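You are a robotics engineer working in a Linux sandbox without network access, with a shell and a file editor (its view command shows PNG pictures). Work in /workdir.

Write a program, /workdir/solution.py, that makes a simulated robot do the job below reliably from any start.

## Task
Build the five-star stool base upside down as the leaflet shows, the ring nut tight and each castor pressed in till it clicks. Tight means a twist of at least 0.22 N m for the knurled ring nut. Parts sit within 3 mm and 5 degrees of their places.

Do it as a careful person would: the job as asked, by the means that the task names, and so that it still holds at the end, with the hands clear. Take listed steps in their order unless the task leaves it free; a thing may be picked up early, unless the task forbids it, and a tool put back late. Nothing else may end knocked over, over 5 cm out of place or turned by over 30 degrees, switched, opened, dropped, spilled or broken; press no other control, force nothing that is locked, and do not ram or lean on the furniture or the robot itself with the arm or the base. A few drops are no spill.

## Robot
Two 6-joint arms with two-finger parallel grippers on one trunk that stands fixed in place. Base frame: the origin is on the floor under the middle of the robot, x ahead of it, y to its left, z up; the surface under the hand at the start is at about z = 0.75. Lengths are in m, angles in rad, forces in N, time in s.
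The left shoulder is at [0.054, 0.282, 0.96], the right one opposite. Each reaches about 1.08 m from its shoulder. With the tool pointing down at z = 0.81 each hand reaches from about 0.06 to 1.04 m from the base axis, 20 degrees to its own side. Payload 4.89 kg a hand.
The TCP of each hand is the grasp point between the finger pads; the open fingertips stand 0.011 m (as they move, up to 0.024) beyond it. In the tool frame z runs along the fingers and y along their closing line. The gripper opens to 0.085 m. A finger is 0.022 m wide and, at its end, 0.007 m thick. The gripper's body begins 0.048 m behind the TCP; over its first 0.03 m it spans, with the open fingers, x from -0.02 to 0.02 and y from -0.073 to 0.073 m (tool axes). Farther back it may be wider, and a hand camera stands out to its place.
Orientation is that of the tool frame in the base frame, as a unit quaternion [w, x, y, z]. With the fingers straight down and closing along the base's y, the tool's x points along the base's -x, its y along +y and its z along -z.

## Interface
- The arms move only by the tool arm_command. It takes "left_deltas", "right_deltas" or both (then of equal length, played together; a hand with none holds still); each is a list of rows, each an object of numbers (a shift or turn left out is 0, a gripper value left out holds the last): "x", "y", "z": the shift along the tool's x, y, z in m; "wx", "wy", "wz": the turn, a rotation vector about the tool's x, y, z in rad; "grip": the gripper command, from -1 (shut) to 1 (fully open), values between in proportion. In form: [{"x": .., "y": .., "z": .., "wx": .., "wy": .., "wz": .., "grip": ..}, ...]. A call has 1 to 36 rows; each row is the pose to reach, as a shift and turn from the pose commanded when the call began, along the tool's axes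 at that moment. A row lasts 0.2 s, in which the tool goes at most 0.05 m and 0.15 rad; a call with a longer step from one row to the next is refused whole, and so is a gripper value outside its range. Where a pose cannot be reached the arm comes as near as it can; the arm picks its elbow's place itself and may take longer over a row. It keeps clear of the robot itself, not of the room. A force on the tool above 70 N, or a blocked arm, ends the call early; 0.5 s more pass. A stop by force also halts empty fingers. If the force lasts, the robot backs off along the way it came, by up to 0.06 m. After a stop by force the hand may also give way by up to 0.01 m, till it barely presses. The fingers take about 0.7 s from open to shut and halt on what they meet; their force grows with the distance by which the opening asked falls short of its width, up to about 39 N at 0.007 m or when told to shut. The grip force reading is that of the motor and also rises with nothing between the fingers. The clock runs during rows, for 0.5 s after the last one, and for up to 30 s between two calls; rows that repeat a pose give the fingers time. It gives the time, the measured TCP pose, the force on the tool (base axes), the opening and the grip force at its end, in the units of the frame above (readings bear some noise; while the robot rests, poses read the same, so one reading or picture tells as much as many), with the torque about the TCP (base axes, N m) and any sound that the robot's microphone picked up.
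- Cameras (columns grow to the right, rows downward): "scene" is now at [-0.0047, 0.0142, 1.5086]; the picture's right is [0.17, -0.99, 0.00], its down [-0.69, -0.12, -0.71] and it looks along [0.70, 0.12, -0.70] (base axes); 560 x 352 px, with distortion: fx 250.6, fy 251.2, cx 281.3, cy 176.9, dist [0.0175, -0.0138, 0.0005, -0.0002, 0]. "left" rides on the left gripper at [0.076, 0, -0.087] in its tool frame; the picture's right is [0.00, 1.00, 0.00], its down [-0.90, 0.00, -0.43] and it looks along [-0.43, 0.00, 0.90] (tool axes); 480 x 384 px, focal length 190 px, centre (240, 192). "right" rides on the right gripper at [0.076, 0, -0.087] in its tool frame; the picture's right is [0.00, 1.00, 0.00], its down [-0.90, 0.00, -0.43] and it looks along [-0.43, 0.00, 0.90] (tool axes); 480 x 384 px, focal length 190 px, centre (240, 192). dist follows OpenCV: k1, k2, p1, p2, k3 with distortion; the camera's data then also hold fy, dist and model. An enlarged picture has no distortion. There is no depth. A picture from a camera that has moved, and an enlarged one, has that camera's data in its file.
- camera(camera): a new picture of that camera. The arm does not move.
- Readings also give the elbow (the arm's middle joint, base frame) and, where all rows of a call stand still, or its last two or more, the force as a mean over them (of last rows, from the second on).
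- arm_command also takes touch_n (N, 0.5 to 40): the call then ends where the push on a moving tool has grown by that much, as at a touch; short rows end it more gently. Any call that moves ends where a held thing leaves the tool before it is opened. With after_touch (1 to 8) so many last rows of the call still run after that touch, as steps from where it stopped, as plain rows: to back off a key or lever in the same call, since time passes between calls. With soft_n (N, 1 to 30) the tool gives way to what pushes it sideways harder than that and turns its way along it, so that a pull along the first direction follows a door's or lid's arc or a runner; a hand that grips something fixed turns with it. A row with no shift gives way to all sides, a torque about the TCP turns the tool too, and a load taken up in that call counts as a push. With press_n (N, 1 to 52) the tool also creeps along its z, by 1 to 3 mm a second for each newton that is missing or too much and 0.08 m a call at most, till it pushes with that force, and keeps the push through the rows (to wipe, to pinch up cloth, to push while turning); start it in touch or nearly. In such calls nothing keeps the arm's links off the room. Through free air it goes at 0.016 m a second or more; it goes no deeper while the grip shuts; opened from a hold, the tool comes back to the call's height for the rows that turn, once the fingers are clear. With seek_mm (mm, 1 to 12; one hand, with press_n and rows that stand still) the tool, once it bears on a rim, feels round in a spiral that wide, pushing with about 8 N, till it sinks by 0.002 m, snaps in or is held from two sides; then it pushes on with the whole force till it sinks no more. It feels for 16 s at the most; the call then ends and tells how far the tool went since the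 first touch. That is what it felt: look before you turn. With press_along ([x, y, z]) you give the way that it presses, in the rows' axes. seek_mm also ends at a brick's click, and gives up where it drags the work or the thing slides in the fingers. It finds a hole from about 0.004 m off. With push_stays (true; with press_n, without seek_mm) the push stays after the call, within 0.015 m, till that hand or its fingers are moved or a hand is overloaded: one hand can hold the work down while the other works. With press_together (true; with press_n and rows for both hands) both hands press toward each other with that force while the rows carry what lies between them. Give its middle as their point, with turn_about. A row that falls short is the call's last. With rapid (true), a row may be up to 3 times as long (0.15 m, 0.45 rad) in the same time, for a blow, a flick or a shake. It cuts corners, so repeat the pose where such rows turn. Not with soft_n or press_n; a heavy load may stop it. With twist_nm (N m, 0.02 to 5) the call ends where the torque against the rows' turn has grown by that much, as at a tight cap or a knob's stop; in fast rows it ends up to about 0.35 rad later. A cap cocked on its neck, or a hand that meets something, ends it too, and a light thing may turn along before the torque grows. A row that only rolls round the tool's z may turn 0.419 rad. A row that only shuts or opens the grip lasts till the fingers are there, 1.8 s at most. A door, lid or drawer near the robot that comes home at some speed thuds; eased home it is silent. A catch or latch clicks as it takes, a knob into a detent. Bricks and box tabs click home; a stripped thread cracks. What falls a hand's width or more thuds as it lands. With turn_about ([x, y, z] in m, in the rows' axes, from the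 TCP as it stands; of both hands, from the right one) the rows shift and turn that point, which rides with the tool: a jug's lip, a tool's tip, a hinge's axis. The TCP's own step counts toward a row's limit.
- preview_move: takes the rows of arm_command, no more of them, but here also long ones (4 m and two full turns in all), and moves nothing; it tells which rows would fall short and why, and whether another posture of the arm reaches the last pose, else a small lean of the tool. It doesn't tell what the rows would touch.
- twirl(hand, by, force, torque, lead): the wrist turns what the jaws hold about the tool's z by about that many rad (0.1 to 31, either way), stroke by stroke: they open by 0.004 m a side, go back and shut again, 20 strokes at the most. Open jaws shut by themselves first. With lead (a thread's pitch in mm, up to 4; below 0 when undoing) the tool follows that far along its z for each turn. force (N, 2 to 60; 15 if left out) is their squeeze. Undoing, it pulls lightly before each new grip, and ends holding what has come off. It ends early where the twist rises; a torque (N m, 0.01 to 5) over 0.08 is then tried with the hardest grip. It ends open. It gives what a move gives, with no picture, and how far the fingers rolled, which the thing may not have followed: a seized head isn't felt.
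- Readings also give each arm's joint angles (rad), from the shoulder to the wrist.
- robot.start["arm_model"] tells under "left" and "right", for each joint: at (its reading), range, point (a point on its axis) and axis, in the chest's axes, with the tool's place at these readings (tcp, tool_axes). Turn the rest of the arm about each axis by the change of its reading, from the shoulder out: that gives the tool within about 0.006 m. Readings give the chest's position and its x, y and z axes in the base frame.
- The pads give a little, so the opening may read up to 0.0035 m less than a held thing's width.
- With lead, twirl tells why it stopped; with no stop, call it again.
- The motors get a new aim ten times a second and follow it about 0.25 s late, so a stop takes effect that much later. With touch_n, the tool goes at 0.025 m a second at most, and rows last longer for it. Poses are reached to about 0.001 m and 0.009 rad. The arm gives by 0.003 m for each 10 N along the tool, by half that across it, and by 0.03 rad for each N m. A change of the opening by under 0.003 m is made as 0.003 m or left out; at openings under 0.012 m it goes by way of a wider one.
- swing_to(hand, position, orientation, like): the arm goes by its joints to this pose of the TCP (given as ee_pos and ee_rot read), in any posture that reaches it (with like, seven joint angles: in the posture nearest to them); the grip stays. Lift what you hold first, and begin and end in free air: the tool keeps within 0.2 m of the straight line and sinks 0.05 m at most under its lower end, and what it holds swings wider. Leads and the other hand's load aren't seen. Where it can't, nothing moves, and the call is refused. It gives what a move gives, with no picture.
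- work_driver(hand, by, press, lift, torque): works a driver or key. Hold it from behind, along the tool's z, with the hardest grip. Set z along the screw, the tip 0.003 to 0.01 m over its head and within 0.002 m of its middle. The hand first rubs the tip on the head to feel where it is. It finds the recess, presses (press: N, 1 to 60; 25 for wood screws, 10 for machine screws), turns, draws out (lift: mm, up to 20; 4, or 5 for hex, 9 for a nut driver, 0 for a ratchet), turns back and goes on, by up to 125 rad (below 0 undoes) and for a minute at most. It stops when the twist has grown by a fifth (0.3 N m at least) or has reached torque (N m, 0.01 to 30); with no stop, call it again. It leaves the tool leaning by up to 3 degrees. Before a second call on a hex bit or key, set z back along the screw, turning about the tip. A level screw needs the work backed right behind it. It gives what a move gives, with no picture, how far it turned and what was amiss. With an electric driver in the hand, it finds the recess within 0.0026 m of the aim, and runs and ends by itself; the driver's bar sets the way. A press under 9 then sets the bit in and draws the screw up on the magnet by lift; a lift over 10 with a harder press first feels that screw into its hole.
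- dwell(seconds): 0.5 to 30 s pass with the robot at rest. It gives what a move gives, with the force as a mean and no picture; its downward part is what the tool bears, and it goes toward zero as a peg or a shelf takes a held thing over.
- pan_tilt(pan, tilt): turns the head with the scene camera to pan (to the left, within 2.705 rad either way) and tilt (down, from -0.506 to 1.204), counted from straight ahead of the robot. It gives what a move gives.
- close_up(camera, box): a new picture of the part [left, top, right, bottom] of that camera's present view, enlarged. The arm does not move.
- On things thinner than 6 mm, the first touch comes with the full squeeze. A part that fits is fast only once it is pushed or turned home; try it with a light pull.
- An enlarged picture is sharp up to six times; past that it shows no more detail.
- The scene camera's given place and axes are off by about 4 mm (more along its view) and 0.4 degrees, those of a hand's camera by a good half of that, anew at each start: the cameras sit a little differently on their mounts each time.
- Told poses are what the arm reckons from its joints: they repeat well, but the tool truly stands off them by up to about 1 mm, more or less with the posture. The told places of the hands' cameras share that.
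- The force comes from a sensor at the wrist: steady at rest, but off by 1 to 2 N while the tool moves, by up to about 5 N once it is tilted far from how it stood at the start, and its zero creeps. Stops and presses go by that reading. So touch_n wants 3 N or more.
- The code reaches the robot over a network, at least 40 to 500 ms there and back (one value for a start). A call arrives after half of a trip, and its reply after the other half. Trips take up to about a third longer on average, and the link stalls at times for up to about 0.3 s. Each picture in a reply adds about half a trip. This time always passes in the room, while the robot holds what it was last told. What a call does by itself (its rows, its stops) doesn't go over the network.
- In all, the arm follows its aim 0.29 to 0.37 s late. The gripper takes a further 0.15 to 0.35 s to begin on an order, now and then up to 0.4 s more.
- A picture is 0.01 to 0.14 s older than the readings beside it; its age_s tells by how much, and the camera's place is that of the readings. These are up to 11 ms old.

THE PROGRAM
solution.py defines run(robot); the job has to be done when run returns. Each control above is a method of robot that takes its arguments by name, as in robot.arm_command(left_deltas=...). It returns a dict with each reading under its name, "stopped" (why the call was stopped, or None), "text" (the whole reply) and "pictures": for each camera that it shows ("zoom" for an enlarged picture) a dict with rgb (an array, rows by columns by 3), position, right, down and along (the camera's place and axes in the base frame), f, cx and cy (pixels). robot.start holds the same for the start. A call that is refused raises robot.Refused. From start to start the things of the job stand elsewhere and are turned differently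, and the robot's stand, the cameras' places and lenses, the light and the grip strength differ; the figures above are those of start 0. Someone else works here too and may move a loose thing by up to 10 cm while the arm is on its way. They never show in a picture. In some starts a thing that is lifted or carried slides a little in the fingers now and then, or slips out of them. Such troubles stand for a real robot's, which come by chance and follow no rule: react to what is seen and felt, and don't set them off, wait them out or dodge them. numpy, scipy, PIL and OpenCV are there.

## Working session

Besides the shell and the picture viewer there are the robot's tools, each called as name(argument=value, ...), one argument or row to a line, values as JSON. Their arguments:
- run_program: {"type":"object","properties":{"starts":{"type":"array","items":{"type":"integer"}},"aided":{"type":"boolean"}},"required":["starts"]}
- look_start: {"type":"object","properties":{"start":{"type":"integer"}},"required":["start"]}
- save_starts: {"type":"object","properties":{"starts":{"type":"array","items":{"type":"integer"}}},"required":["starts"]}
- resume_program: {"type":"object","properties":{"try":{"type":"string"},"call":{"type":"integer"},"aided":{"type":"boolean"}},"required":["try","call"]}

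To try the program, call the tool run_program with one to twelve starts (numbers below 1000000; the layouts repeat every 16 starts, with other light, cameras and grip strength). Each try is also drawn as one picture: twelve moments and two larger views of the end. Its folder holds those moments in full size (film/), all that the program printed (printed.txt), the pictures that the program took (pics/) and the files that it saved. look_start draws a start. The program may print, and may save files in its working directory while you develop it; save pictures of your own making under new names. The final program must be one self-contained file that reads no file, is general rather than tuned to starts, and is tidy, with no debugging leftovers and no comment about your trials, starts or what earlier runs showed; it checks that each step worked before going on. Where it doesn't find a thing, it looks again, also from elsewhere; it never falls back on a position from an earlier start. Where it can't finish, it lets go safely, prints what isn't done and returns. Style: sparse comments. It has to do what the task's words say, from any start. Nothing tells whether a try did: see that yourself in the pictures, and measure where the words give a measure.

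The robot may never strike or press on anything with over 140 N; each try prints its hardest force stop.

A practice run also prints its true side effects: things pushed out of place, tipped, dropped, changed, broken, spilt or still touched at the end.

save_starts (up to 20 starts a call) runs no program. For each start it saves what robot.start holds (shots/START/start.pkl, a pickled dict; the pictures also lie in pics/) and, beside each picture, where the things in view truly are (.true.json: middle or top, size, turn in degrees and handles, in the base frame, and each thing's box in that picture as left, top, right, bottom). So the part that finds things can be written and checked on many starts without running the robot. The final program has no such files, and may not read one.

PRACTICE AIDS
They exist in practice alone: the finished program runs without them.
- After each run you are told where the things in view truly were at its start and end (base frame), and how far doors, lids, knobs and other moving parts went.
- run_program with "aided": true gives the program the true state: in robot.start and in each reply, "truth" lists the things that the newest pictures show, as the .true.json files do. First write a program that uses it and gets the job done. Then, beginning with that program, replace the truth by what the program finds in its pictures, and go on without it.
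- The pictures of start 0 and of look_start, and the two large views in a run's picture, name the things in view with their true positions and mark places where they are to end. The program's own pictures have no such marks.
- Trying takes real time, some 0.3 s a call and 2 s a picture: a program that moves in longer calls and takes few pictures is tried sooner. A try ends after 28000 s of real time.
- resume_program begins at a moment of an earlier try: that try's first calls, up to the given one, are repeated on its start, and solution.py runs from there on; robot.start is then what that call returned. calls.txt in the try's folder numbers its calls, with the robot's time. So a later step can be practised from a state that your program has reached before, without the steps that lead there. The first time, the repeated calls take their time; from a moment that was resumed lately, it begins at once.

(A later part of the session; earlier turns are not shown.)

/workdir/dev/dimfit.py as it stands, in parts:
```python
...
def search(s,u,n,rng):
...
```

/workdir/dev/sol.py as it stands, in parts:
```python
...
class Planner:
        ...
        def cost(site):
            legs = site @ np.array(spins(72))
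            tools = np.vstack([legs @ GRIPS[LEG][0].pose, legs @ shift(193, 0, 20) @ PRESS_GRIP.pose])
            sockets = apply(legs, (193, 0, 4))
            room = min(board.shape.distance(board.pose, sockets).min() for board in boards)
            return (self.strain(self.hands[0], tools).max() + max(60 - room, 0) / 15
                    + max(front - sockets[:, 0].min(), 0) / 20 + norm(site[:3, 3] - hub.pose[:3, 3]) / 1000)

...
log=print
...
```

```bash
cd /workdir && python3 - <<'E'
import glob,re
for d in sorted(glob.glob('runs/021*')):
    cur=None;out=[]
    stop=''
    for l in open(d+'/log.txt'):
        m=re.search(r'carry (.*) (left|right) cost.*tilts (\S+) (\S+)',l)
        if m: cur=m[1][:3]+str(round(float(m[4])))
        if 'enter' in l: stop=''
        if 'STOP' in l: stop='T'
        m=re.search(r'down \[(.*?)\] \[(.*?)\]',l)
        if m:
            z=float(m[1].split()[2]);f=float(m[2].split()[2]);out.append(f'{cur}:{z:.0f}{stop}/{f:.0f}')
    print(d[-2:],' '.join(out))
E
sed -n '/^\[18[5-9] /,/^\[197 /p' runs/021_start59/log.txt | cut -c1-200; grep -n "^193\|^192\|^191" runs/021_start59/calls.txt | cut -c1-300
```

```text
20 leg0:-1/1 leg0:-0T/-2 leg0:-0T/-2 leg0:0T/0 leg0:0/3 ret0:-0T/-1 rin0:7T/-1 sle0:4T/1 sle10:6T/0 sle0:4T/0 sle20:7T/0 sle0:4T/0 cas48:2T/-1 cas48:2T/4 cas48:4T/3 cas51:4T/3 cas51:3T/0
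22 leg0:-1/-1 leg0:-1/-0 leg0:-1/-1 leg0:-1/1 leg0:-1/-1 ret0:-0T/-3 rin0:8T/-0 sle0:4T/-1 sle0:4T/-1 sle10:6T/-0 sle0:4T/-1 sle0:5T/-0 cas0:0T/-0 cas0:2T/1 cas48:2T/1 cas51:3T/0 cas48:1/3
24 leg0:-1/0 leg0:-0/2 leg0:-1/-0 leg0:-0/2 leg0:0/2 ret30:17T/-2 rin10:8T/1 sle0:3T/0 sle0:4T/6 sle0:3T/0 sle10:5T/0 sle0:3T/0 cas45:2/7 cas48:1/0 cas51:3T/-2 cas48:1T/-2 cas48:1/-1
49 leg0:-0/1 leg0:-0/-1 leg0:-1/1 leg0:-0/3 leg0:0/2 ret0:-0/2 rin10:7T/1 sle0:3T/1 sle0:5T/0 sle10:5T/1 sle0:3T/0 sle0:3T/1 cas0:4T/-1 cas48:2T/1 cas51:2T/-0 cas48:1T/1 cas48:1/4
50 leg0:-2/-2 leg0:-1/0 leg0:-1/-1 leg0:-1/3 leg0:-0T/-2 ret0:0T/-0 rin10:8T/-1 sle0:6T/1 sle0:5T/1 sle10:7T/2 sle0:5T/1 sle20:9T/2 cas0:4T/2 cas54:3T/1 cas45:1T/0 cas48:3T/4 cas51:4T/4
51 leg0:-1/1 leg0:-1/-0 leg0:-1/-0 leg0:-0/3 leg0:-1/3 ret0:0T/-2 rin20:8T/0 sle0:5T/2 sle0:4T/2 sle10:13T/2 sle10:6T/1 sle0:4T/2 sle20:8T/1 cas48:3T/0 cas51:3T/3 cas48:3T/-0 cas48:2T/3 cas51:2T/1
58 leg0:-1/1 leg0:-0/2 leg0:-0/3 leg0:0T/-2 leg0:-0T/-2 ret0:-0T/-1 rin0:8T/1 sle0:4T/1 sle0:4T/2 sle0:3T/1 sle0:5T/2 sle0:4T/1 cas42:1/5 cas38:1T/2 cas51:2T/2 cas48:1T/0 cas48:1T/0
59 leg0:-1/1 leg0:-1T/-1 leg0:-0/-1 leg0:0T/1 leg30:23T/-0 leg0:-0T/-2 ret0:-0/2 rin20:8T/-1 sle0:4T/1 sle0:5T/1 sle10:14T/-0 sle0:8T/1 sle20:7T/0 sle0:4T/2 cas0:-3/-0 cas0:6T/1 cas48:4T/0 cas54:2T/2 cas51:6T/1 cas48:1T/1
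[186 t381 c71]   see#64 leg 0.84 moved [ 3.19 -2.91 -4.53] [-6.29  0.1  -0.56] at [730.84 224.24 801.11] tilt 5.94
[186 t381 c71]   see#65 hub 0.88 moved [-0.65 -0.42 -0.08] [ 0.    0.   -0.03] at [729.99 229.89 748.79] tilt 0.0
[186 t381 c71]   off [ 0.85 -5.65 52.32] [ 4.72  3.61 -0.82]
[190 t386 c71]   see#66 leg 0.87 moved [-0.01 -0.16  0.93] [-0.4   0.28  0.06] at [729.71 229.48 787.07] tilt 0.15
[190 t386 c71]   see#67 hub 0.87 moved [ 0.28 -0.1  -0.13] [ 0.    0.   -0.08] at [730.27 229.79 748.66] tilt 0.0
[190 t386 c71]   off [-0.56 -0.31 38.41] [ 0.1   0.11 -0.32]
[192 t389 c71]   enter [-0.17  0.48 28.7 ] [-1.5  0.9 -0.3] -2.2
[193 t391 c71]    STOP arm_command stopped in row 1 (left hand): TOUCH
[193 t391 c71]   down [-0.42  0.89 22.94] [-0.7 -0.2 -0.1]
[196 t394 c71]   see#68 leg 0.57 moved [0.4  0.28 0.02] [ 0.   -0.    0.24] at [730.96 230.46 748.67] tilt 0.0
[196 t394 c72]   see#69 leg 0.85 moved [-1.59  1.55 15.4 ] [-4.09 -9.08 -0.08] at [731.42 229.94 784.44] tilt 9.96
[196 t394 c72] SETBACK a leg is not in its seat
[200 t404 c73]   star 0.77 [0.98 0.01 0.  ] 0.0
[200 t404 c73]   see#70 leg 0.81 moved [-0.3  -0.43  0.04] [-0.   -0.    0.33] at [731.13 228.91 748.7 ] tilt 0.0
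[200 t404 c73]   see#71 leg 0.81 moved [-0.75 -0.72  0.03] [-0.    0.   -0.16] at [730.71 229.24 748.58] tilt 0.0
[200 t404 c73]   see#72 leg 0.82 moved [-0.73  0.9   0.09] [ 0.   -0.    0.11] at [731.25 230.55 748.8 ] tilt 0.0
[200 t404 c73]   see#73 leg 0.87 moved [0.5  0.43 0.03] [ 0.  -0.   0.1] at [731.91 230.3  748.57] tilt 0.0
[217 t436 c73]   see#74 leg 0.89 moved [-0.14  0.6  -0.07] [-0.31  0.54 -0.42] at [730.68 229.78 783.83] tilt 9.61
[217 t436 c73] carry leg left cost 0.76 [633.09 301.31 791.98] to seat [731.26 229.8  748.66] tilts 9.61 0.0
[220 t443 c73]   grip 28.3 28.3 [ 0.   0.3 -0.2]
[223 t447 c73]   see#75 leg 0.91 moved [ 0.54 -0.39 -1.31] [-0.62 -0.27  0.22] at [732.82 229.28 798.08] tilt 0.61
[223 t447 c73]   see#76 hub 0.91 moved [-0.71 -0.16  0.01] [-0.    0.    0.37] at [730.54 229.63 748.67] tilt 0.0
[223 t447 c73]   off [ 2.28 -0.35 49.41] [ 0.38  0.47 -0.15]
[225 t448 c74]   see#77 leg 0.91 moved [ 0.38 -0.18  0.15] [-0.59  0.48 -0.07] at [730.41 228.87 786.69] tilt 0.76
[225 t448 c74]   see#78 hub 0.88 moved [-0.01 -0.04  0.03] [-0.    0.   -0.14] at [730.54 229.59 748.7 ] tilt 0.0
[225 t448 c74]   off [-0.13 -0.72 37.99] [ 0.74  0.18 -0.08]
[227 t452 c74]   enter [ 0.05 -0.47 28.2 ] [-0.1  0.4 -2. ] -1.9
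[228 t454 c74]    STOP arm_command stopped in row 1 (left hand): TOUCH
[228 t454 c74]   down [ 0.05 -0.67 -0.  ] [ 0.3 -0.1 -1.7]
[231 t457 c74]   see#79 leg 0.94 moved [ 0.1  -0.22  0.12] [0.   0.   0.08] at [730.73 229.51 748.82] tilt 0.0
[231 t457 c74]   see#80 leg 0.95 moved [ 0.16 -0.27  0.46] [-0.   -0.    0.08] at [730.79 229.45 749.16] tilt 0.0
[233 t462 c74]   see#81 retaining plate 0.92 moved [ 2.37  1.07 -2.54] [0. 0. 0.] at [934.83 616.52 758.03] tilt 0.0
[233 t462 c74] carry retaining plate left cost 1.64 [934.83 616.52 768.03] to seat [730.54 229.59 784.7 ] tilts 0.0 0.0
[236 t469 c74]   grip 56.0 55.4 [-0.3  0.1  0.4]
[239 t475 c74]   see#82 retaining plate 0.88 moved [ 0.13 -0.5  -1.25] [-0.2   0.21 -0.  ] at [732.18 228.35 829.77] tilt 0.51
[239 t475 c74]   see#83 hub 0.72 moved [ 0.65  0.23 -0.02] [-0.   -0.    0.15] at [731.18 229.81 748.68] tilt 0.0
[239 t475 c74]   off [ 1.   -1.46 45.09] [-0.51 -0.03 -0.  ]
[241 t477 c74]   see#84 retaining plate 0.89 moved [ 0.12 -0.45  0.17] [-0.13 -0.01 -0.  ] at [731.31 229.49 819.04] tilt 0.08
[241 t477 c75]   see#85 hub 0.68 moved [ 0.25 -0.14  0.01] [-0.   -0.   -0.22] at [731.43 229.67 748.69] tilt 0.0
[241 t477 c75]   off [-0.11 -0.19 34.34] [0.08 0.01 0.  ]
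[243 t480 c75]   enter [-0.01  0.01 24.14] [ 0.1 -0.4 -1.1] -1.7
[244 t482 c75]   down [-0.04 -0.33 -0.36] [ 0.  -0.4  2.1]
[247 t486 c75]   see#86 retaining plate 0.89 moved [-0.44  0.24  0.24] [ 0.  0. -0.] at [730.99 229.91 784.94] tilt 0.0
[247 t486 c75]   see#87 retaining plate 0.87 moved [-0.42  0.12  0.64] [-0.  0. -0.] at [731.01 229.8  785.33] tilt 0.0
[249 t490 c75]   see#88 ring nut 0.94 moved [ 3.89 -0.15 -2.52] [-0.02  0.36 -1.19] at [975.12 474.23 755.9 ] tilt 14.69
[249 t490 c75] carry ring nut left cost 2.71 [976.58 472.82 763.64] to seat [730.99 229.91 800.94] tilts 6.9 20.0
[252 t497 c75]   grip 56.8 56.5 [0.  0.4 0.5]
[255 t502 c75]   see#89 ring nut 0.9 moved [-0.46  0.84 -1.68] [ 1.28  0.51 -0.  ] at [730.08 231.16 830.4 ] tilt 1.35
[255 t502 c75]   see#90 retaining plate 0.74 moved [ 0.42 -0.29  0.06] [-0. -0. -0.] at [731.42 229.62 785.  ] tilt 0.0
[255 t502 c75]   off [-1.33  1.54 29.4 ] [0.07 1.35 0.  ]
[257 t504 c75]   see#91 ring nut 0.88 moved [-0.04 -0.42  0.5 ] [ 0.07  0.44 -0.  ] at [731.27 229.36 819.41] tilt 0.47
[257 t504 c76]   see#92 retaining plate 0.77 moved [ 0.14 -0.27  0.2 ] [-0. -0. -0.] at [731.56 229.35 785.2 ] tilt 0.0
[257 t504 c76]   off [-0.29  0.01 18.21] [-0.41  0.23  0.  ]
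[259 t507 c76]   enter [-0.17  0.08 12.05] [-0.9  0.1 -0.4] -0.6
[260 t509 c76]    STOP arm_command stopped in row 1 (left hand): TOUCH
[260 t509 c76]   down [0.13 0.08 7.85] [-0.1  0.6 -0.8]
[264 t515 c76]   see#93 retaining plate 0.85 moved [-0.39  0.61  0.1 ] [-0.  0.  0.] at [731.17 229.96 785.29] tilt 0.0
[264 t515 c76]   see#94 ring nut 0.93 moved [ 0.27 -0.63  0.42] [ 0.07  0.02 -0.  ] at [731.57 229.42 809.56] tilt 0.0
[266 t519 c76]   nut 16.27 56.4 [0.  0.  0.4] [ 0.01  0.   -0.01]
[272 t536 c76]   see#95 retaining plate 0.85 moved [ 0.75  0.06 -0.09] [-0.  0.  0.] at [731.93 230.03 785.2 ] tilt 0.0
[272 t536 c76]   see#96 ring nut 0.91 moved [-0.06  0.05 -0.16] [ 0. -0. -0.] at [732.27 229.53 806.78] tilt 0.0
[275 t541 c76]   nut 10.63 56.8 [-0.7  0.   0.1] [ 0.   -0.08 -0.01]
[281 t558 c77]   see#97 retaining plate 0.88 moved [ 0.9  -0.06 -0.09] [ 0.  0. -0.] at [732.83 229.97 785.11] tilt 0.0
[281 t558 c77]   see#98 ring nut 0.93 moved [-0.08 -0.01  0.03] [-0.  0.  0.] at [733.09 229.46 804.19] tilt 0.0
[285 t565 c77]   nut 5.39 56.8 [-0.6  0.2 -0.4] [ 0.07 -0.05  0.  ]
[291 t581 c77]   see#99 retaining plate 0.84 moved [ 0.86 -0.53 -0.03] [ 0.  0. -0.] at [733.69 229.44 785.09] tilt 0.0
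[291 t581 c77]   see#100 ring nut 0.93 moved [-0.4   0.36  0.08] [-0. -0.  0.] at [733.55 229.29 801.71] tilt 0.0
[293 t586 c77]   nut 0.25 56.8 [0.  0.5 0.1] [-0.03  0.    0.  ]
[296 t598 c77]    STOP arm_command stopped in row 14 (left hand): the torque grew by the amount asked; the commanded pose is now the measured one
[297 t600 c77]    EXTRA arm_command {'left_still pressing with': 16}
[298 t602 c77]    EXTRA arm_command {'left_still pressing with': 16}
[298 t602 c77]   twist [-5.   1.  16.7] [-0.25  0.22  0.29] [-26.87] [732.6 229.5 823. ]
[299 t603 c77]    EXTRA arm_command {'left_still pressing with': 16}
[299 t603 c77]   twist [-4.5  1.  16.1] [-0.13  0.07  0.42] [-27.51] [732.7 229.5 823. ]
[300 t604 c77]    EXTRA arm_command {'left_still pressing with': 16}
[300 t604 c77]   twist [-2.2  0.5 16.4] [ 0.14 -0.02  0.52] [-28.82] [733.3 229.6 822.9]
[303 t607 c77]   see#101 ring nut 0.93 moved [-0.56  0.05 -1.65] [-0. -0. -0.] at [732.99 229.34 800.06] tilt 0.0
[305 t611 c78]   star 0.76 [-0.4   0.33  0.  ] -1.0
[305 t611 c78]   see#102 leg 0.79 moved [ 1.93 -0.41  0.03] [-0.   -0.    0.49] at [731.86 228.45 748.76] tilt 0.0
[305 t611 c78]   see#103 leg 0.81 moved [2.41 0.07 0.01] [-0.    0.    0.56] at [732.22 230.51 748.63] tilt 0.0
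[305 t611 c78]   see#104 leg 0.78 moved [ 2.82 -0.41  0.05] [ 0.   -0.    0.36] at [734.57 230.15 748.89] tilt 0.0
[305 t611 c78]   see#105 leg 0.87 moved [ 2.32 -1.56  0.03] [-0.   -0.   -0.03] at [734.01 229.04 748.63] tilt 0.0
[305 t611 c78]   see#106 leg 0.88 moved [1.82 0.25 0.01] [0.  0.  0.2] at [733.29 230.53 748.83] tilt 0.0
[307 t618 c79]   see#107 sleeve 0.9 moved [ 0.45  0.27 -3.61] [ 0.  0. -0.] at [584.55 -28.95 756.67] tilt 0.0
[307 t618 c79] carry sleeve left cost 0.69 [584.55 -28.95 771.67] to seat [795.88 413.16 762.69] tilts 0.0 0.0
[310 t624 c79]   grip 22.4 23 [-0.3  1.1  0.6]
[313 t630 c79]   see#108 sleeve 0.77 moved [ 0.01 -0.06 -0.99] [-0.06  0.69  2.04] at [796.43 412.52 797.44] tilt 0.69
[313 t630 c79]   see#109 leg 0.88 moved [-0.86  0.3   0.1 ] [ 0.   0.  -0.3] at [733.13 230.65 748.99] tilt 0.0
[313 t630 c79]   off [ 1.04 -0.81 34.64] [0.42 0.55 0.  ]
[315 t632 c80]   see#110 sleeve 0.78 moved [0.2  0.38 0.52] [ 0.16 -0.22 -0.55] at [795.61 413.76 786.76] tilt 0.16
[315 t632 c80]   see#111 leg 0.91 moved [0.1  0.29 0.02] [ 0.    0.   -0.04] at [733.16 230.96 749.01] tilt 0.0
[315 t632 c80]   off [ 0.08  0.15 23.94] [ 0.01 -0.16 -0.  ]
[317 t636 c80]   enter [ 0.06 -0.23 14.65] [-0.4  0.5  0. ] 0.1
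[318 t638 c80]    STOP arm_command stopped in row 1 (left hand): TOUCH
[318 t638 c80]   down [-0.04 -0.23  3.95] [0.2 0.1 1.4]
[321 t640 c80]   see#112 sleeve 0.94 moved [ 0.25 -0.74 -0.31] [-0.  0.  0.] at [795.78 412.87 762.51] tilt 0.0
[321 t640 c80]   see#113 sleeve 0.94 moved [ 0.63 -0.55 -1.21] [-0.  0. -0.] at [796.16 413.06 761.61] tilt 0.0
[323 t646 c80]   see#114 sleeve 0.88 moved [ 1.04  1.1  -2.93] [-0.  0.  0.] at [735.57 -70.71 756.84] tilt 0.0
[323 t646 c81] carry sleeve left cost 0.7 [735.57 -70.71 771.84] to seat [578.28 345.51 762.63] tilts 0.0 0.0
[326 t652 c81]   grip 22.4 23 [-0.3  0.4  0.6]
[329 t658 c81]   see#115 sleeve 0.81 moved [0.08 0.28 0.77] [-0.19  0.15 -2.62] at [580.01 345.83 796.7 ] tilt 0.47
[329 t658 c81]   see#116 leg 0.84 moved [-1.47  0.22  0.25] [ 0.    0.   -0.12] at [731.67 230.54 749.08] tilt 0.0
[329 t658 c81]   off [ 3.11 -0.03 33.82] [-0.07  0.46  0.  ]
[332 t661 c81]   see#117 sleeve 0.86 moved [-0.05  0.02 -0.56] [ 0.05 -0.04 -1.61] at [577.06 346.35 785.65] tilt 0.27
[332 t661 c81]   see#118 leg 0.8 moved [-0.26 -0.3   0.03] [ 0.    0.   -0.12] at [731.25 230.03 749.1 ] tilt 0.0
[332 t661 c81]   off [ 0.32  0.67 22.74] [ 0.23 -0.14 -0.  ]
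[334 t665 c81]   enter [ 0.56  0.08 16.84] [-2.3  0.6  6.6] -0.1
[336 t666 c82]   see#119 sleeve 0.83 moved [-0.13 -0.04  0.27] [-0.18  0.07 -1.92] at [576.91 345.5  787.02] tilt 0.4
[336 t666 c82]   see#120 leg 0.74 moved [-0.05 -0.18 -0.02] [ 0.   -0.   -0.06] at [731.12 229.75 749.09] tilt 0.0
[336 t666 c82]   off [ 0.17 -0.06 24.13] [-0.36  0.18 -0.  ]
[338 t670 c82]   enter [ 0.18  0.09 15.03] [0.  0.5 0. ] -0.6
[339 t671 c82]    STOP arm_command stopped in row 1 (left hand): TOUCH
[339 t671 c82]   down [0.38 0.39 4.63] [-0.2 -0.1  0.6]
[342 t674 c82]   see#121 sleeve 0.9 moved [ 0.01 -0.13 -0.28] [-0.  0.  0.] at [576.74 345.43 762.62] tilt 0.0
[342 t674 c82]   see#122 sleeve 0.9 moved [ 0.07  0.32 -1.18] [0. 0. 0.] at [576.81 345.88 761.71] tilt 0.0
[344 t679 c83]   see#123 sleeve 0.95 moved [ 1.09  1.02 -2.98] [-0.  0.  0.] at [787.55 -54.03 756.7 ] tilt 0.0
[344 t679 c83] carry sleeve left cost 1.13 [787.55 -54.03 771.7 ] to seat [926.99 226.56 762.43] tilts 10.0 10.0
[347 t686 c83]   grip 22.8 23 [-0.1  0.6  0.5]
[350 t690 c83]   see#124 sleeve 0.84 moved [-1.43  4.54 -2.43] [29.62  4.61  2.73] at [925.34 238.01 797.1 ] tilt 30.16
[350 t690 c83]   see#125 leg 0.89 moved [ 1.11 -0.54  0.06] [-0. -0.  0.] at [735.12 228.49 748.7 ] tilt 0.0
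[350 t690 c83]   off [-2.76 11.99 34.61] [ 24.32 -17.84   0.  ]
[352 t693 c84]   see#126 sleeve 0.74 moved [ 0.1  -0.44 -0.35] [-6.32  2.38 -0.04] at [927.28 224.15 786.87] tilt 6.9
[352 t693 c84]   see#127 leg 0.75 moved [ 0.32 -3.39  0.1 ] [-0.   -0.    2.15] at [735.47 220.68 748.79] tilt 0.0
[352 t693 c84]   off [-1.13 -1.29 24.28] [-2.56  6.41 -0.  ]
[354 t697 c84]   enter [-0.04 -0.09 13.99] [-1.1  0.   0.8] -0.9
[355 t698 c84]    STOP arm_command stopped in row 1 (left hand): TOUCH
[355 t698 c84]   down [-0.08  0.07 13.78] [-1.1  0.2 -0.3]
[358 t701 c84]   see#128 sleeve 0.42 moved [ 1.83  2.82 -0.  ] [-0. -0. -0.] at [930.24 228.26 762.59] tilt 0.0
[358 t701 c84]   see#129 sleeve 0.43 moved [-3.58  1.46  4.29] [ 0.   -0.    4.54] at [924.83 226.9  766.88] tilt 0.0
[358 t701 c84] SETBACK a sleeve is not in its seat
[362 t711 c85]   star 0.74 [0.22 0.2  0.  ] 0.0
[362 t711 c85]   see#130 leg 0.78 moved [-0.06 -0.36  0.03] [-0.   -0.    0.05] at [731.93 228.26 748.79] tilt 0.0
[362 t711 c85]   see#131 leg 0.79 moved [-0.14 -0.32  0.03] [-0.    0.   -0.13] at [732.46 230.17 748.66] tilt 0.0
[362 t711 c85]   see#132 leg 0.71 moved [ 0.38 -1.36  0.03] [ 0.   -0.    0.34] at [734.42 229.57 749.04] tilt 0.0
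[362 t711 c85]   see#133 leg 0.68 moved [-1.52  1.31  0.04] [-0.   -0.   -0.67] at [734.14 223.58 748.83] tilt 0.0
[362 t711 c85]   see#134 leg 0.85 moved [ 1.72 -0.08  0.02] [0.   0.   0.28] at [733.41 230.32 749.1 ] tilt 0.0
[375 t725 c89]   cand 0 sleeve [913. 300. 761.] 82 0.67
[376 t725 c90]   see#135 sleeve 0.7 moved [-0.15  0.06  0.38] [-2.73  5.42 -0.97] at [909.16 314.32 758.56] tilt 81.01
[376 t725 c90]   cand 0 sleeve [913. 300. 760.] 83 0.67
[377 t725 c90]   see#136 sleeve 0.72 moved [-0.25 -0.04  0.44] [-2.44  0.14 -1.18] at [909.24 314.31 758.45] tilt 80.53
[381 t744 c91]   see#137 sleeve 0.9 moved [ 2.17  1.26 -1.3 ] [11.52 -9.81  0.17] at [ 622.28 -140.84  759.06] tilt 15.13
[381 t744 c91] carry sleeve right cost 1.43 [ 619.75 -143.82  773.54] to seat [790.4   44.33 762.59] tilts 15.13 0.0
[384 t752 c91]   grip 22.8 23 [-0.1 -0.4  0. ]
[387 t756 c91]   see#138 sleeve 0.85 moved [-1.06 -1.72  0.45] [-14.01   6.45  -1.74] at [788.03  39.2  800.51] tilt 15.27
[387 t756 c91]   see#139 leg 0.73 moved [-0.98 -1.73  0.02] [-0.   -0.    1.07] at [728.86 225.84 748.81] tilt 0.0
< truncated lines 154-196 >
...777.66] tilt 81.44
[446 t853 c95]   lay 0 [ 7.8  -1.45 -1.4 ]
[452 t862 c96]   see#161 sleeve 0.91 moved [ 0.84  1.93 -1.8 ] [-0.47  0.17 -1.68] at [685.65 391.06 756.01] tilt 79.84
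[452 t862 c96] carry sleeve left cost 5.73 [670.89 391.52 758.66] to spot [610.05 409.58 749.7 ] tilts 29.84 50.0
[455 t870 c96]   grip 22.8 23 [-0.2  0.2 -0.1]
[458 t875 c96]   see#162 sleeve 0.89 moved [ 0.05 -0.44 -0.8 ] [-0.94  0.36 -0.  ] at [610.54 409.44 769.06] tilt 0.92
[458 t875 c96]   lay 0 [-0.89  0.22 -0.37]
[464 t885 c97]   see#163 sleeve 0.96 moved [ 1.13 -0.52 -1.72] [-0.  0.  0.] at [611.18 409.07 747.98] tilt 0.0
[464 t885 c97] carry sleeve left cost 1.02 [611.18 409.07 762.98] to seat [927.13 226.07 762.63] tilts 0.0 0.0
[467 t892 c97]   grip 22.0 23 [ 0.2 -0.1  0.5]
[470 t898 c97]   see#164 sleeve 0.79 moved [ 0.39 -0.51 -0.8 ] [0.35 0.19 1.68] at [926.8  225.3  796.32] tilt 0.66
[470 t898 c97]   see#165 leg 0.92 moved [0.53 2.18 0.12] [ 0.   -0.   -1.72] at [734.68 229.3  748.95] tilt 0.0
[470 t898 c97]   off [-0.86 -0.69 33.57] [-0.09 -0.65  0.  ]
[472 t900 c98]   see#166 sleeve 0.84 moved [0.3  0.27 0.25] [-0.11  0.06 -0.89] at [928.16 226.42 787.28] tilt 0.07
[472 t900 c98]   see#167 leg 0.87 moved [ 0.02 -1.98  0.12] [ 0.  -0.   1.6] at [734.69 224.04 749.07] tilt 0.0
[472 t900 c98]   off [ 0.48  0.32 24.41] [0.01 0.07 0.  ]
[474 t903 c98]   enter [ 0.08  0.12 14.21] [ 0.8 -0.1  0.5] -0.3
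[475 t905 c98]    STOP arm_command stopped in row 1 (left hand): TOUCH
[475 t905 c98]   down [-0.12 -0.38  3.71] [ 0.1 -0.8  1.5]
[478 t908 c98]   see#168 sleeve 0.93 moved [-0.46 -0.03 -0.32] [ 0.  0. -0.] at [927.22 226.08 762.55] tilt 0.0
[478 t908 c98]   see#169 sleeve 0.93 moved [ 0.01 -0.15 -1.35] [0. 0. 0.] at [927.69 225.95 761.52] tilt 0.0
[480 t912 c99]   see#170 castor 0.82 moved [ 0.86 -0.15 -2.46] [ 1.48 -0.09 -0.21] at [679.57 -96.54 759.58] tilt 1.49
[480 t912 c99] carry castor left cost 0.22 [ 679.44 -114.03  817.25] to seat [795.96 411.84 766.94] tilts 1.49 0.0
[483 t920 c99]   grip 49.2 49 [0.2 0.6 0.1]
[486 t926 c99]   see#171 castor 0.83 moved [ 0.39 -1.08  2.19] [-11.32 -10.53  -0.12] at [805.35 399.23 801.67] tilt 15.55
[486 t926 c100]   see#172 sleeve 0.7 moved [-0.16  0.75 -0.08] [-0. -0.  0.] at [795.8  412.59 762.46] tilt 0.0
[486 t926 c100]   off [  9.54 -13.36  34.8 ] [ -0.2  -15.55  -0.  ]
[488 t928 c100]   see#173 castor 0.85 moved [-0.01 -0.23 -0.6 ] [-0.06  0.03  0.19] at [796.54 412.81 790.58] tilt 0.34
[488 t928 c100]   see#174 sleeve 0.63 moved [-1.29  2.46 -0.01] [-0. -0.  0.] at [794.52 415.05 762.46] tilt 0.0
[488 t928 c100]   off [ 2.02 -2.24 23.73] [ 0.3  -0.16  0.  ]
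[491 t932 c100]   see#175 castor 0.84 moved [-1.16  1.3  -3.49] [-6.21 -6.15 -0.18] at [799.05 410.39 785.31] tilt 8.58
[491 t932 c101]   see#176 sleeve 0.71 moved [-2.81  2.5  -0.01] [-0. -0.  0.] at [791.71 417.55 762.44] tilt 0.0
[491 t932 c101]   off [ 7.34 -7.16 18.47] [ 0.14 -8.57 -0.  ]
[493 t934 c101]   see#177 castor 0.87 moved [-0.03  0.01  0.31] [0.06 0.26 0.37] at [791.76 417.21 789.89] tilt 0.08
[493 t934 c101]   see#178 sleeve 0.64 moved [-6.9   6.24  0.  ] [-0.  0.  0.] at [784.81 423.78 762.45] tilt 0.0
[493 t934 c101]   off [ 6.96 -6.58 23.04] [ 0.05 -0.06  0.  ]
[495 t937 c101]   enter [-0.14  0.22 13.34] [ 0.6 -0.4 -0.2] 0.1
[496 t939 c101]   down [-0.04  0.42 -2.56] [ 0.4 -1.3 -0.2]
[497 t943 c101]   swivelled [-0.62  0.63  2.73] [-0.4 -0.6 -1.7] [ 0.05 -0.01 -0.07]
[498 t945 c101]   press 12 [-2.79 -4.19 -8.99] [-4.5  3.7 10.9]
[499 t948 c101]   press 20 [-2.67 -4.33 -9.1 ] [-5.8  7.4 19.1]
[500 t950 c101]   press 26 [-2.57 -4.36 -9.2 ] [-4.7  7.3 24.7]
[501 t952 c101]   press 32 [-2.35 -4.34 -9.21] [-6.8  9.5 31.4]
[502 t954 c101]   press 38 [-2.06 -4.55 -9.1 ] [-5.7 11.6 37.7]
[503 t956 c101]   press 44 [ -2.38  -5.47 -10.4 ] [-4.2 13.5 40.2]
[505 t960 c101] SETBACK a castor did not click
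[509 t969 c102]   star 0.74 [-0.47 -0.81  0.  ] 0.0
[509 t969 c102]   see#179 leg 0.71 moved [-0.46  1.77  0.02] [-0.   0.  -0.3] at [731.78 228.34 749.01] tilt 0.0
[509 t969 c102]   see#180 leg 0.78 moved [0.75 1.23 0.02] [-0.    0.   -0.32] at [732.81 229.39 748.76] tilt 0.0
[509 t969 c102]   see#181 leg 0.7 moved [ 1.57 -0.42  0.04] [ 0.   -0.   -0.88] at [733.81 228.93 749.09] tilt 0.0
[509 t969 c102]   see#182 leg 0.66 moved [-1.03  2.98  0.  ] [-0.  -0.  -0.6] at [733.18 227.43 749.07] tilt 0.0
[509 t969 c102]   see#183 leg 0.88 moved [0.16 0.46 0.01] [ 0.    0.   -0.05] at [733.04 229.89 749.11] tilt 0.0
[526 t998 c103]   see#184 castor 0.16 moved [-8.94  1.22  1.16] [ -0.     0.   -11.47] at [775.34 424.92 769.65] tilt 0.0
[526 t998 c103] SETBACK a castor is not in its seat
[530 t1006 c104]   star 0.75 [0.14 0.29 0.  ] 0.0
[530 t1006 c104]   see#185 leg 0.69 moved [-0.11 -0.16  0.01] [-0.    0.   -0.03] at [731.87 228.48 749.02] tilt 0.0
[530 t1006 c104]   see#186 leg 0.8 moved [0.1  0.07 0.02] [-0.    0.    0.28] at [732.73 230.21 748.79] tilt 0.0
[530 t1006 c104]   see#187 leg 0.7 moved [-0.09 -0.11  0.02] [ 0.   -0.   -0.06] at [733.74 229.14 749.11] tilt 0.0
[530 t1006 c104]   see#188 leg 0.65 moved [-0.02 -0.07 -0.01] [-0.    0.   -0.22] at [733.31 228.1  749.06] tilt 0.0
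[530 t1006 c104]   see#189 leg 0.88 moved [-0.02 -0.09  0.01] [ 0.  0. -0.] at [733.15 230.08 749.12] tilt 0.0
[543 t1020 c109]   cand 0 castor [781. 453. 775.] 99 0.66
[544 t1020 c110]   see#190 castor 0.84 moved [-1.21 -0.14  2.14] [8.41 4.62 0.52] at [806.97 401.42 793.08] tilt 89.59
[548 t1042 c111]   see#191 castor 0.8 moved [ 1.21 -0.37  0.27] [-10.93  -0.33  -0.29] at [ 820.01 -110.23  759.51] tilt 10.93
[548 t1042 c111] carry castor right cost 0.51 [ 819.66 -114.92  819.59] to seat [789.97  43.99 767.52] tilts 10.93 0.0
[551 t1049 c111]   grip 49.2 49 [ 0.1 -0.3  2.4]
[554 t1053 c111]   see#192 castor 0.87 moved [-0.55  2.92  3.28] [12.6  -0.36 -0.37] at [790.74  59.98 810.71] tilt 12.76
[554 t1053 c111]   see#193 sleeve 0.78 moved [ 1.18 -1.37  0.02] [ 0. -0.  0.] at [791.15  42.61 763.14] tilt 0.0
[554 t1053 c111]   off [-0.41 17.36 43.17] [ 0.82 12.74 -0.  ]
[557 t1057 c112]   see#194 castor 0.7 moved [ 0.3  -1.04 -2.73] [3.7  0.97 0.15] at [790.37  45.64 788.62] tilt 3.68
[557 t1057 c112]   see#195 sleeve 0.6 moved [ 0.23 -0.36  0.06] [0. 0. 0.] at [791.38  42.26 763.2 ] tilt 0.0
[557 t1057 c112]   off [-1.01  3.38 21.02] [-0.91  3.56 -0.  ]
[559 t1059 c112]   see#196 castor 0.69 moved [-0.25  0.55  0.55] [-0.74  0.04 -0.32] at [791.36  42.75 791.66] tilt 0.46
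[559 t1059 c112]   see#197 sleeve 0.71 moved [ 0.05 -0.36 -0.11] [-0.  0. -0.] at [791.43  41.9  763.09] tilt 0.0
[559 t1059 c112]   off [-0.08  0.85 24.17] [ 0.06 -0.46  0.  ]
[561 t1062 c112]   enter [-0.08 -0.75 12.79] [ 0.1  0.  -0.9] -0.9
[562 t1064 c112]    STOP arm_command stopped in row 1 (right hand): TOUCH
[562 t1064 c112]   down [-0.18 -1.08  5.88] [ 0.  -0.1  1.4]
[563 t1066 c112]   swivelled [-0.46 -1.48 10.28] [ 0.2 -0.7  2.1] [-0.02 -0.02  0.  ]
[564 t1068 c112]   press 12 [ 0.13 -1.08  7.68] [-0.5  2.8 10.6]
[565 t1070 c112]    EXTRA arm_command {'heard': 'snap'}
[565 t1070 c112]   press 20 [ 0.13 -0.65  6.48] [-5.2  5.1 19.7]
[569 t1080 c113]   see#198 castor 0.92 moved [0.9  0.22 0.53] [-0.    0.    0.28] at [ 637.24 -198.99  783.68] tilt 90.0
[569 t1080 c113] carry castor right cost 4.49 [ 695.88 -185.11  783.67] to seat [575.66 118.74 767.26] tilts 42.0 48.0
[572 t1087 c113]   grip 57.6 58.03 [-1.2  0.5 -0.1]
[575 t1094 c113]   see#199 castor 0.82 moved [ 0.17  0.15 -0.88] [ 0.44  0.78 -0.85] at [575.08 119.56 800.3 ] tilt 1.03
[575 t1094 c113]   see#200 sleeve 0.81 moved [-0.27 -0.61 -0.14] [ 0. -0. -0.] at [575.39 118.13 762.72] tilt 0.0
[575 t1094 c113]   off [-0.31  1.43 33.18] [ 0.5 -0.9  0. ]
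[577 t1096 c114]   see#201 castor 0.83 moved [ 0.27  0.15 -0.41] [ 0.41 -0.18 -0.24] at [576.06 118.09 790.11] tilt 0.61
[577 t1096 c114]   see#202 sleeve 0.6 moved [ 0.07 -0.19  0.01] [ 0. -0. -0.] at [575.46 117.94 762.73] tilt 0.0
[577 t1096 c114]   off [ 0.59  0.15 22.98] [-0.61 -0.02 -0.  ]
[579 t1099 c114]   enter [ 0.78 -0.07 12.76] [ 0.2  0.6 -0.7] -0.6
[580 t1101 c114]    STOP arm_command stopped in row 1 (right hand): TOUCH
[580 t1101 c114]   down [1.08 0.16 3.6 ] [0.2 0.3 0.3]
[587 t1122 c114]   see#203 castor 0.88 moved [-1.41 -1.1  -1.21] [0.   0.   0.53] at [574.17 116.92 767.52] tilt 0.0
[590 t1129 c114]   grip 48.8 49 [-0.2  0.1 -0.5]
[592 t1139 c114]   swivelled [-1.   -0.93  4.78] [-0.2  0.3 -0.2] [-0.04 -0.03  0.  ]
[593 t1141 c114]   press 12 [-0.5  -0.93  4.68] [-1.9 -0.9 11.3]
[594 t1143 c114]   press 20 [-0.4  -1.03  4.48] [-4.2  0.1 20.2]
[595 t1145 c114]   press 26 [-0.38 -1.09  4.48] [-3.1  0.3 24.9]
[596 t1147 c114]    EXTRA arm_command {'heard': 'snap'}
[596 t1147 c114]   press 32 [-0.64 -1.5   3.48] [-6.   0.5 30.5]
[601 t1164 c115]   see#204 castor 0.75 moved [ 0.12 -0.66  0.76] [-0.06  0.07 -0.02] at [807.09 400.76 793.85] tilt 89.6
[601 t1164 c115] carry castor left cost 4.56 [780.1  452.37 778.36] to seat [787.3  422.5  766.91] tilts 36.11 54.0
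[604 t1171 c115]   grip 49.2 49 [-1.3  0.2 -0.7]
[607 t1178 c115]   see#205 castor 0.77 moved [ 0.36 -2.11  0.25] [ 1.01 -0.27 -1.31] at [787.85 421.9  802.49] tilt 0.77
[607 t1178 c115]   see#206 sleeve 0.85 moved [10.42 -8.25  0.04] [-0. -0. -0.] at [797.72 414.25 762.55] tilt 0.0
[607 t1178 c115]   off [-9.88  7.65 35.55] [-0.08 -0.77  0.  ]
[609 t1180 c116]   see#207 castor 0.74 moved [-0.17  1.65 -1.58] [-2.83  0.34  0.71] at [797.33 412.77 788.87] tilt 2.62
[609 t1180 c116]   see#208 sleeve 0.72 moved [ 0.01 -0.15 -0.06] [ 0.  0. -0.] at [797.73 414.1  762.49] tilt 0.0
[609 t1180 c116]   off [-0.4  -1.33 21.99] [-0.14  2.62 -0.  ]
[611 t1182 c116]   see#209 castor 0.82 moved [ 0.17 -2.1   1.45] [ 3.37 -0.21 -0.45] at [797.88 415.14 790.79] tilt 3.29
[611 t1182 c117]   see#210 sleeve 0.7 moved [0.01 0.16 0.1 ] [0. 0. 0.] at [797.74 414.27 762.59] tilt 0.0
[611 t1182 c117]   off [ 0.14  0.88 23.8 ] [-0.04 -3.29 -0.  ]
[614 t1185 c117]   see#211 castor 0.74 moved [-0.06  1.48 -0.88] [-2.06  0.03 -0.18] at [797.44 413.16 789.6 ] tilt 2.04
[614 t1185 c117]   see#212 sleeve 0.67 moved [ 0.   -0.01 -0.01] [0. 0. 0.] at [797.74 414.26 762.58] tilt 0.0
[614 t1185 c117]   off [-0.3  -1.1  22.62] [-0.3   2.02 -0.  ]
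[616 t1189 c117]   enter [ 0.43  0.12 13.3 ] [ 0.3 -0.2  0.1] 0.1
[617 t1191 c117]    STOP arm_command stopped in row 1 (left hand): TOUCH
[617 t1191 c117]   down [0.63 0.42 2.1 ] [1.2 0.3 2.5]
[621 t1198 c117]   see#213 castor 0.87 moved [-0.35 -0.67 -1.17] [-0.    0.    1.02] at [797.68 413.57 767.41] tilt 0.0
[624 t1205 c117]   grip 48.8 49 [0.  0.3 0.3]
[625 t1206 c117]   swivelled [-0.18 -0.4   4.93] [ 0.1 -0.4  0.3] [0.06 0.   0.  ]
[626 t1208 c117]   press 12 [ 0.42 -0.2   4.53] [-1.1 -0.2 11.8]
[627 t1211 c117]   press 20 [ 0.7  -0.33  4.43] [-2.1 -0.2 21.4]
[628 t1213 c117]   press 26 [ 0.9  -0.43  4.33] [-3.  -0.2 25.4]
[629 t1215 c117]    EXTRA arm_command {'heard': 'snap'}
[629 t1215 c117]   press 32 [ 0.52 -0.43  3.44] [-5.  -0.5 31. ]
[636 t1235 c118]   see#214 castor 0.9 moved [ 1.23 -0.1   0.56] [-0.77  0.16 -0.06] at [ 558.4  -229.51  782.63] tilt 96.2
[636 t1235 c118] carry castor right cost 6.19 [ 616.55 -244.91  779.12] to seat [578.32 345.16 767.05] tilts 45.64 51.04
[639 t1243 c118]   grip 55.7 55.17 [-1.9  0.9  0.4]
[642 t1251 c119]   see#215 castor 0.86 moved [ 0.63 -0.04 -0.48] [-0.26  0.02  0.47] at [579.11 344.94 803.13] tilt 0.22
[642 t1251 c119]   see#216 sleeve 0.81 moved [-0.13  0.4   0.04] [-0. -0.  0.] at [578.19 345.56 762.69] tilt 0.0
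[642 t1251 c119]   off [ 0.92 -0.62 36.04] [ 0.22 -0.03 -0.  ]
[644 t1253 c119]   see#217 castor 0.86 moved [-0.18  0.37  0.01] [-0.1   0.28  0.02] at [578.22 346.   790.25] tilt 0.11
[644 t1253 c120]   see#218 sleeve 0.67 moved [0.22 0.26 0.14] [-0.  0. -0.] at [578.41 345.82 762.83] tilt 0.0
[644 t1253 c120]   off [-0.19  0.17 23.02] [0.01 0.11 0.  ]
[647 t1259 c120]   enter [ 0.2  -0.03 13.  ] [ 0.1  1.2 -1.1] -1.3
[648 t1260 c120]    STOP arm_command stopped in row 1 (right hand): TOUCH
[648 t1260 c120]   down [0.43 0.15 5.73] [-0.3  1.1  1.3]
[655 t1282 c120]   see#219 castor 0.87 moved [-1.04  0.62 -1.17] [-0.    0.   -0.73] at [577.2  346.33 767.65] tilt 0.0
[658 t1289 c120]   grip 48.8 49 [-0.4  0.4  0.5]
[659 t1291 c120]   swivelled [-0.91  0.18  4.98] [0.2 0.  0.1] [0.04 0.03 0.  ]
[660 t1293 c120]   press 12 [-0.37  0.4   5.08] [-1.8 -0.2 12. ]
[661 t1295 c120]   press 20 [-0.27  0.4   4.98] [-2.2  0.4 19.8]
[662 t1297 c120]   press 26 [-0.17  0.5   4.98] [-3.8  0.2 26.8]
[663 t1299 c120]   press 32 [-0.07  0.5   4.88] [-5.1  0.3 31.4]
[664 t1302 c120]    EXTRA arm_command {'heard': 'snap'}
[664 t1302 c120]   press 38 [-0.41  0.38  3.78] [-7.6  0.8 37.5]
[671 t1329 c126]   see#220 castor 0.84 moved [0.1  2.11 1.  ] [-0.03  0.04  0.03] at [ 917.89 -162.53  784.53] tilt 97.54
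[671 t1329 c130] carry castor right cost 8.15 [ 973.68 -141.01  777.08] to spot [627.74  26.68 774.5 ] tilts 23.32 30.0
[674 t1341 c130]   grip 55.3 55.17 [-0.3  0.5 -0.3]
[677 t1347 c131]   see#221 castor 0.69 moved [ 0.09  0.25 -0.31] [ 0.43 -0.18  0.52] at [627.72  25.77 791.99] tilt 89.58
[677 t1347 c131]   lay 0 [ 0.29 -0.31  0.58]
[686 t1371 c132]   see#222 castor 0.89 moved [-1.47 -0.83 -1.68] [0.   0.   0.01] at [626.27  25.84 772.82] tilt 90.0
[686 t1371 c132] carry castor left cost 4.58 [668.58  68.76 772.82] to seat [925.85 227.39 766.94] tilts 42.0 48.0
[689 t1378 c132]   grip 57.6 58.03 [-0.9 -0.8  0.6]
[692 t1385 c133]   see#223 castor 0.8 moved [ 0.87  0.91 -1.01] [-2.41 -1.83 -0.43] at [928.68 225.63 802.75] tilt 3.03
[692 t1385 c133]   see#224 sleeve 0.89 moved [ 3.25 -0.39  0.  ] [-0. -0.  0.] at [929.1  227.   762.54] tilt 0.0
[692 t1385 c133]   off [-0.42 -1.37 35.81] [-0.43  3.   -0.  ]
[694 t1387 c133]   see#225 castor 0.8 moved [-0.44 -0.12 -0.07] [ 0.03  0.12 -0.13] at [928.55 227.32 790.61] tilt 0.16
[694 t1387 c133]   see#226 sleeve 0.77 moved [-0.05  0.22  0.02] [-0. -0.  0.] at [929.05 227.22 762.57] tilt 0.0
[694 t1387 c133]   off [-0.5   0.1  23.65] [ 0.13 -0.08  0.  ]
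[697 t1392 c133]   enter [ 0.25  0.35 13.24] [-0.3  0.9 -0.5] -0.7
[698 t1394 c133]    STOP arm_command stopped in row 1 (left hand): TOUCH
[698 t1394 c133]   down [0.35 0.45 1.24] [0.3 0.8 0.8]
[702 t1402 c133]   see#227 castor 0.87 moved [-1.67 -0.6  -0.89] [0.   0.   0.51] at [927.5  226.69 767.68] tilt 0.0
[705 t1409 c133]   grip 48.8 49 [0.1 0.5 0.4]
[706 t1414 c133]   swivelled [-0.77 -0.72  5.45] [0.  0.  0.4] [ 0.06 -0.02 -0.02]
[707 t1416 c133]   press 12 [-0.49 -0.69  5.04] [-0.6 -0.3 11.8]
[708 t1418 c134]   press 20 [-0.14 -0.89  4.95] [-0.1  0.1 19.8]
[709 t1420 c134]   press 26 [ 0.22 -1.09  5.15] [-1.3  0.8 25. ]
[710 t1422 c134]   press 32 [ 0.68 -0.99  4.95] [-3.7  1.2 31.7]
[711 t1424 c134]    EXTRA arm_command {'heard': 'snap'}
[711 t1424 c134]   press 38 [ 0.53 -0.59  3.56] [-8.2  2.  37.4]
[717 t1440 c134] END real 1610.45
191:191 387.7 s arm_command
192:192 389.4 s arm_command
193:193 391.0 s arm_command
```

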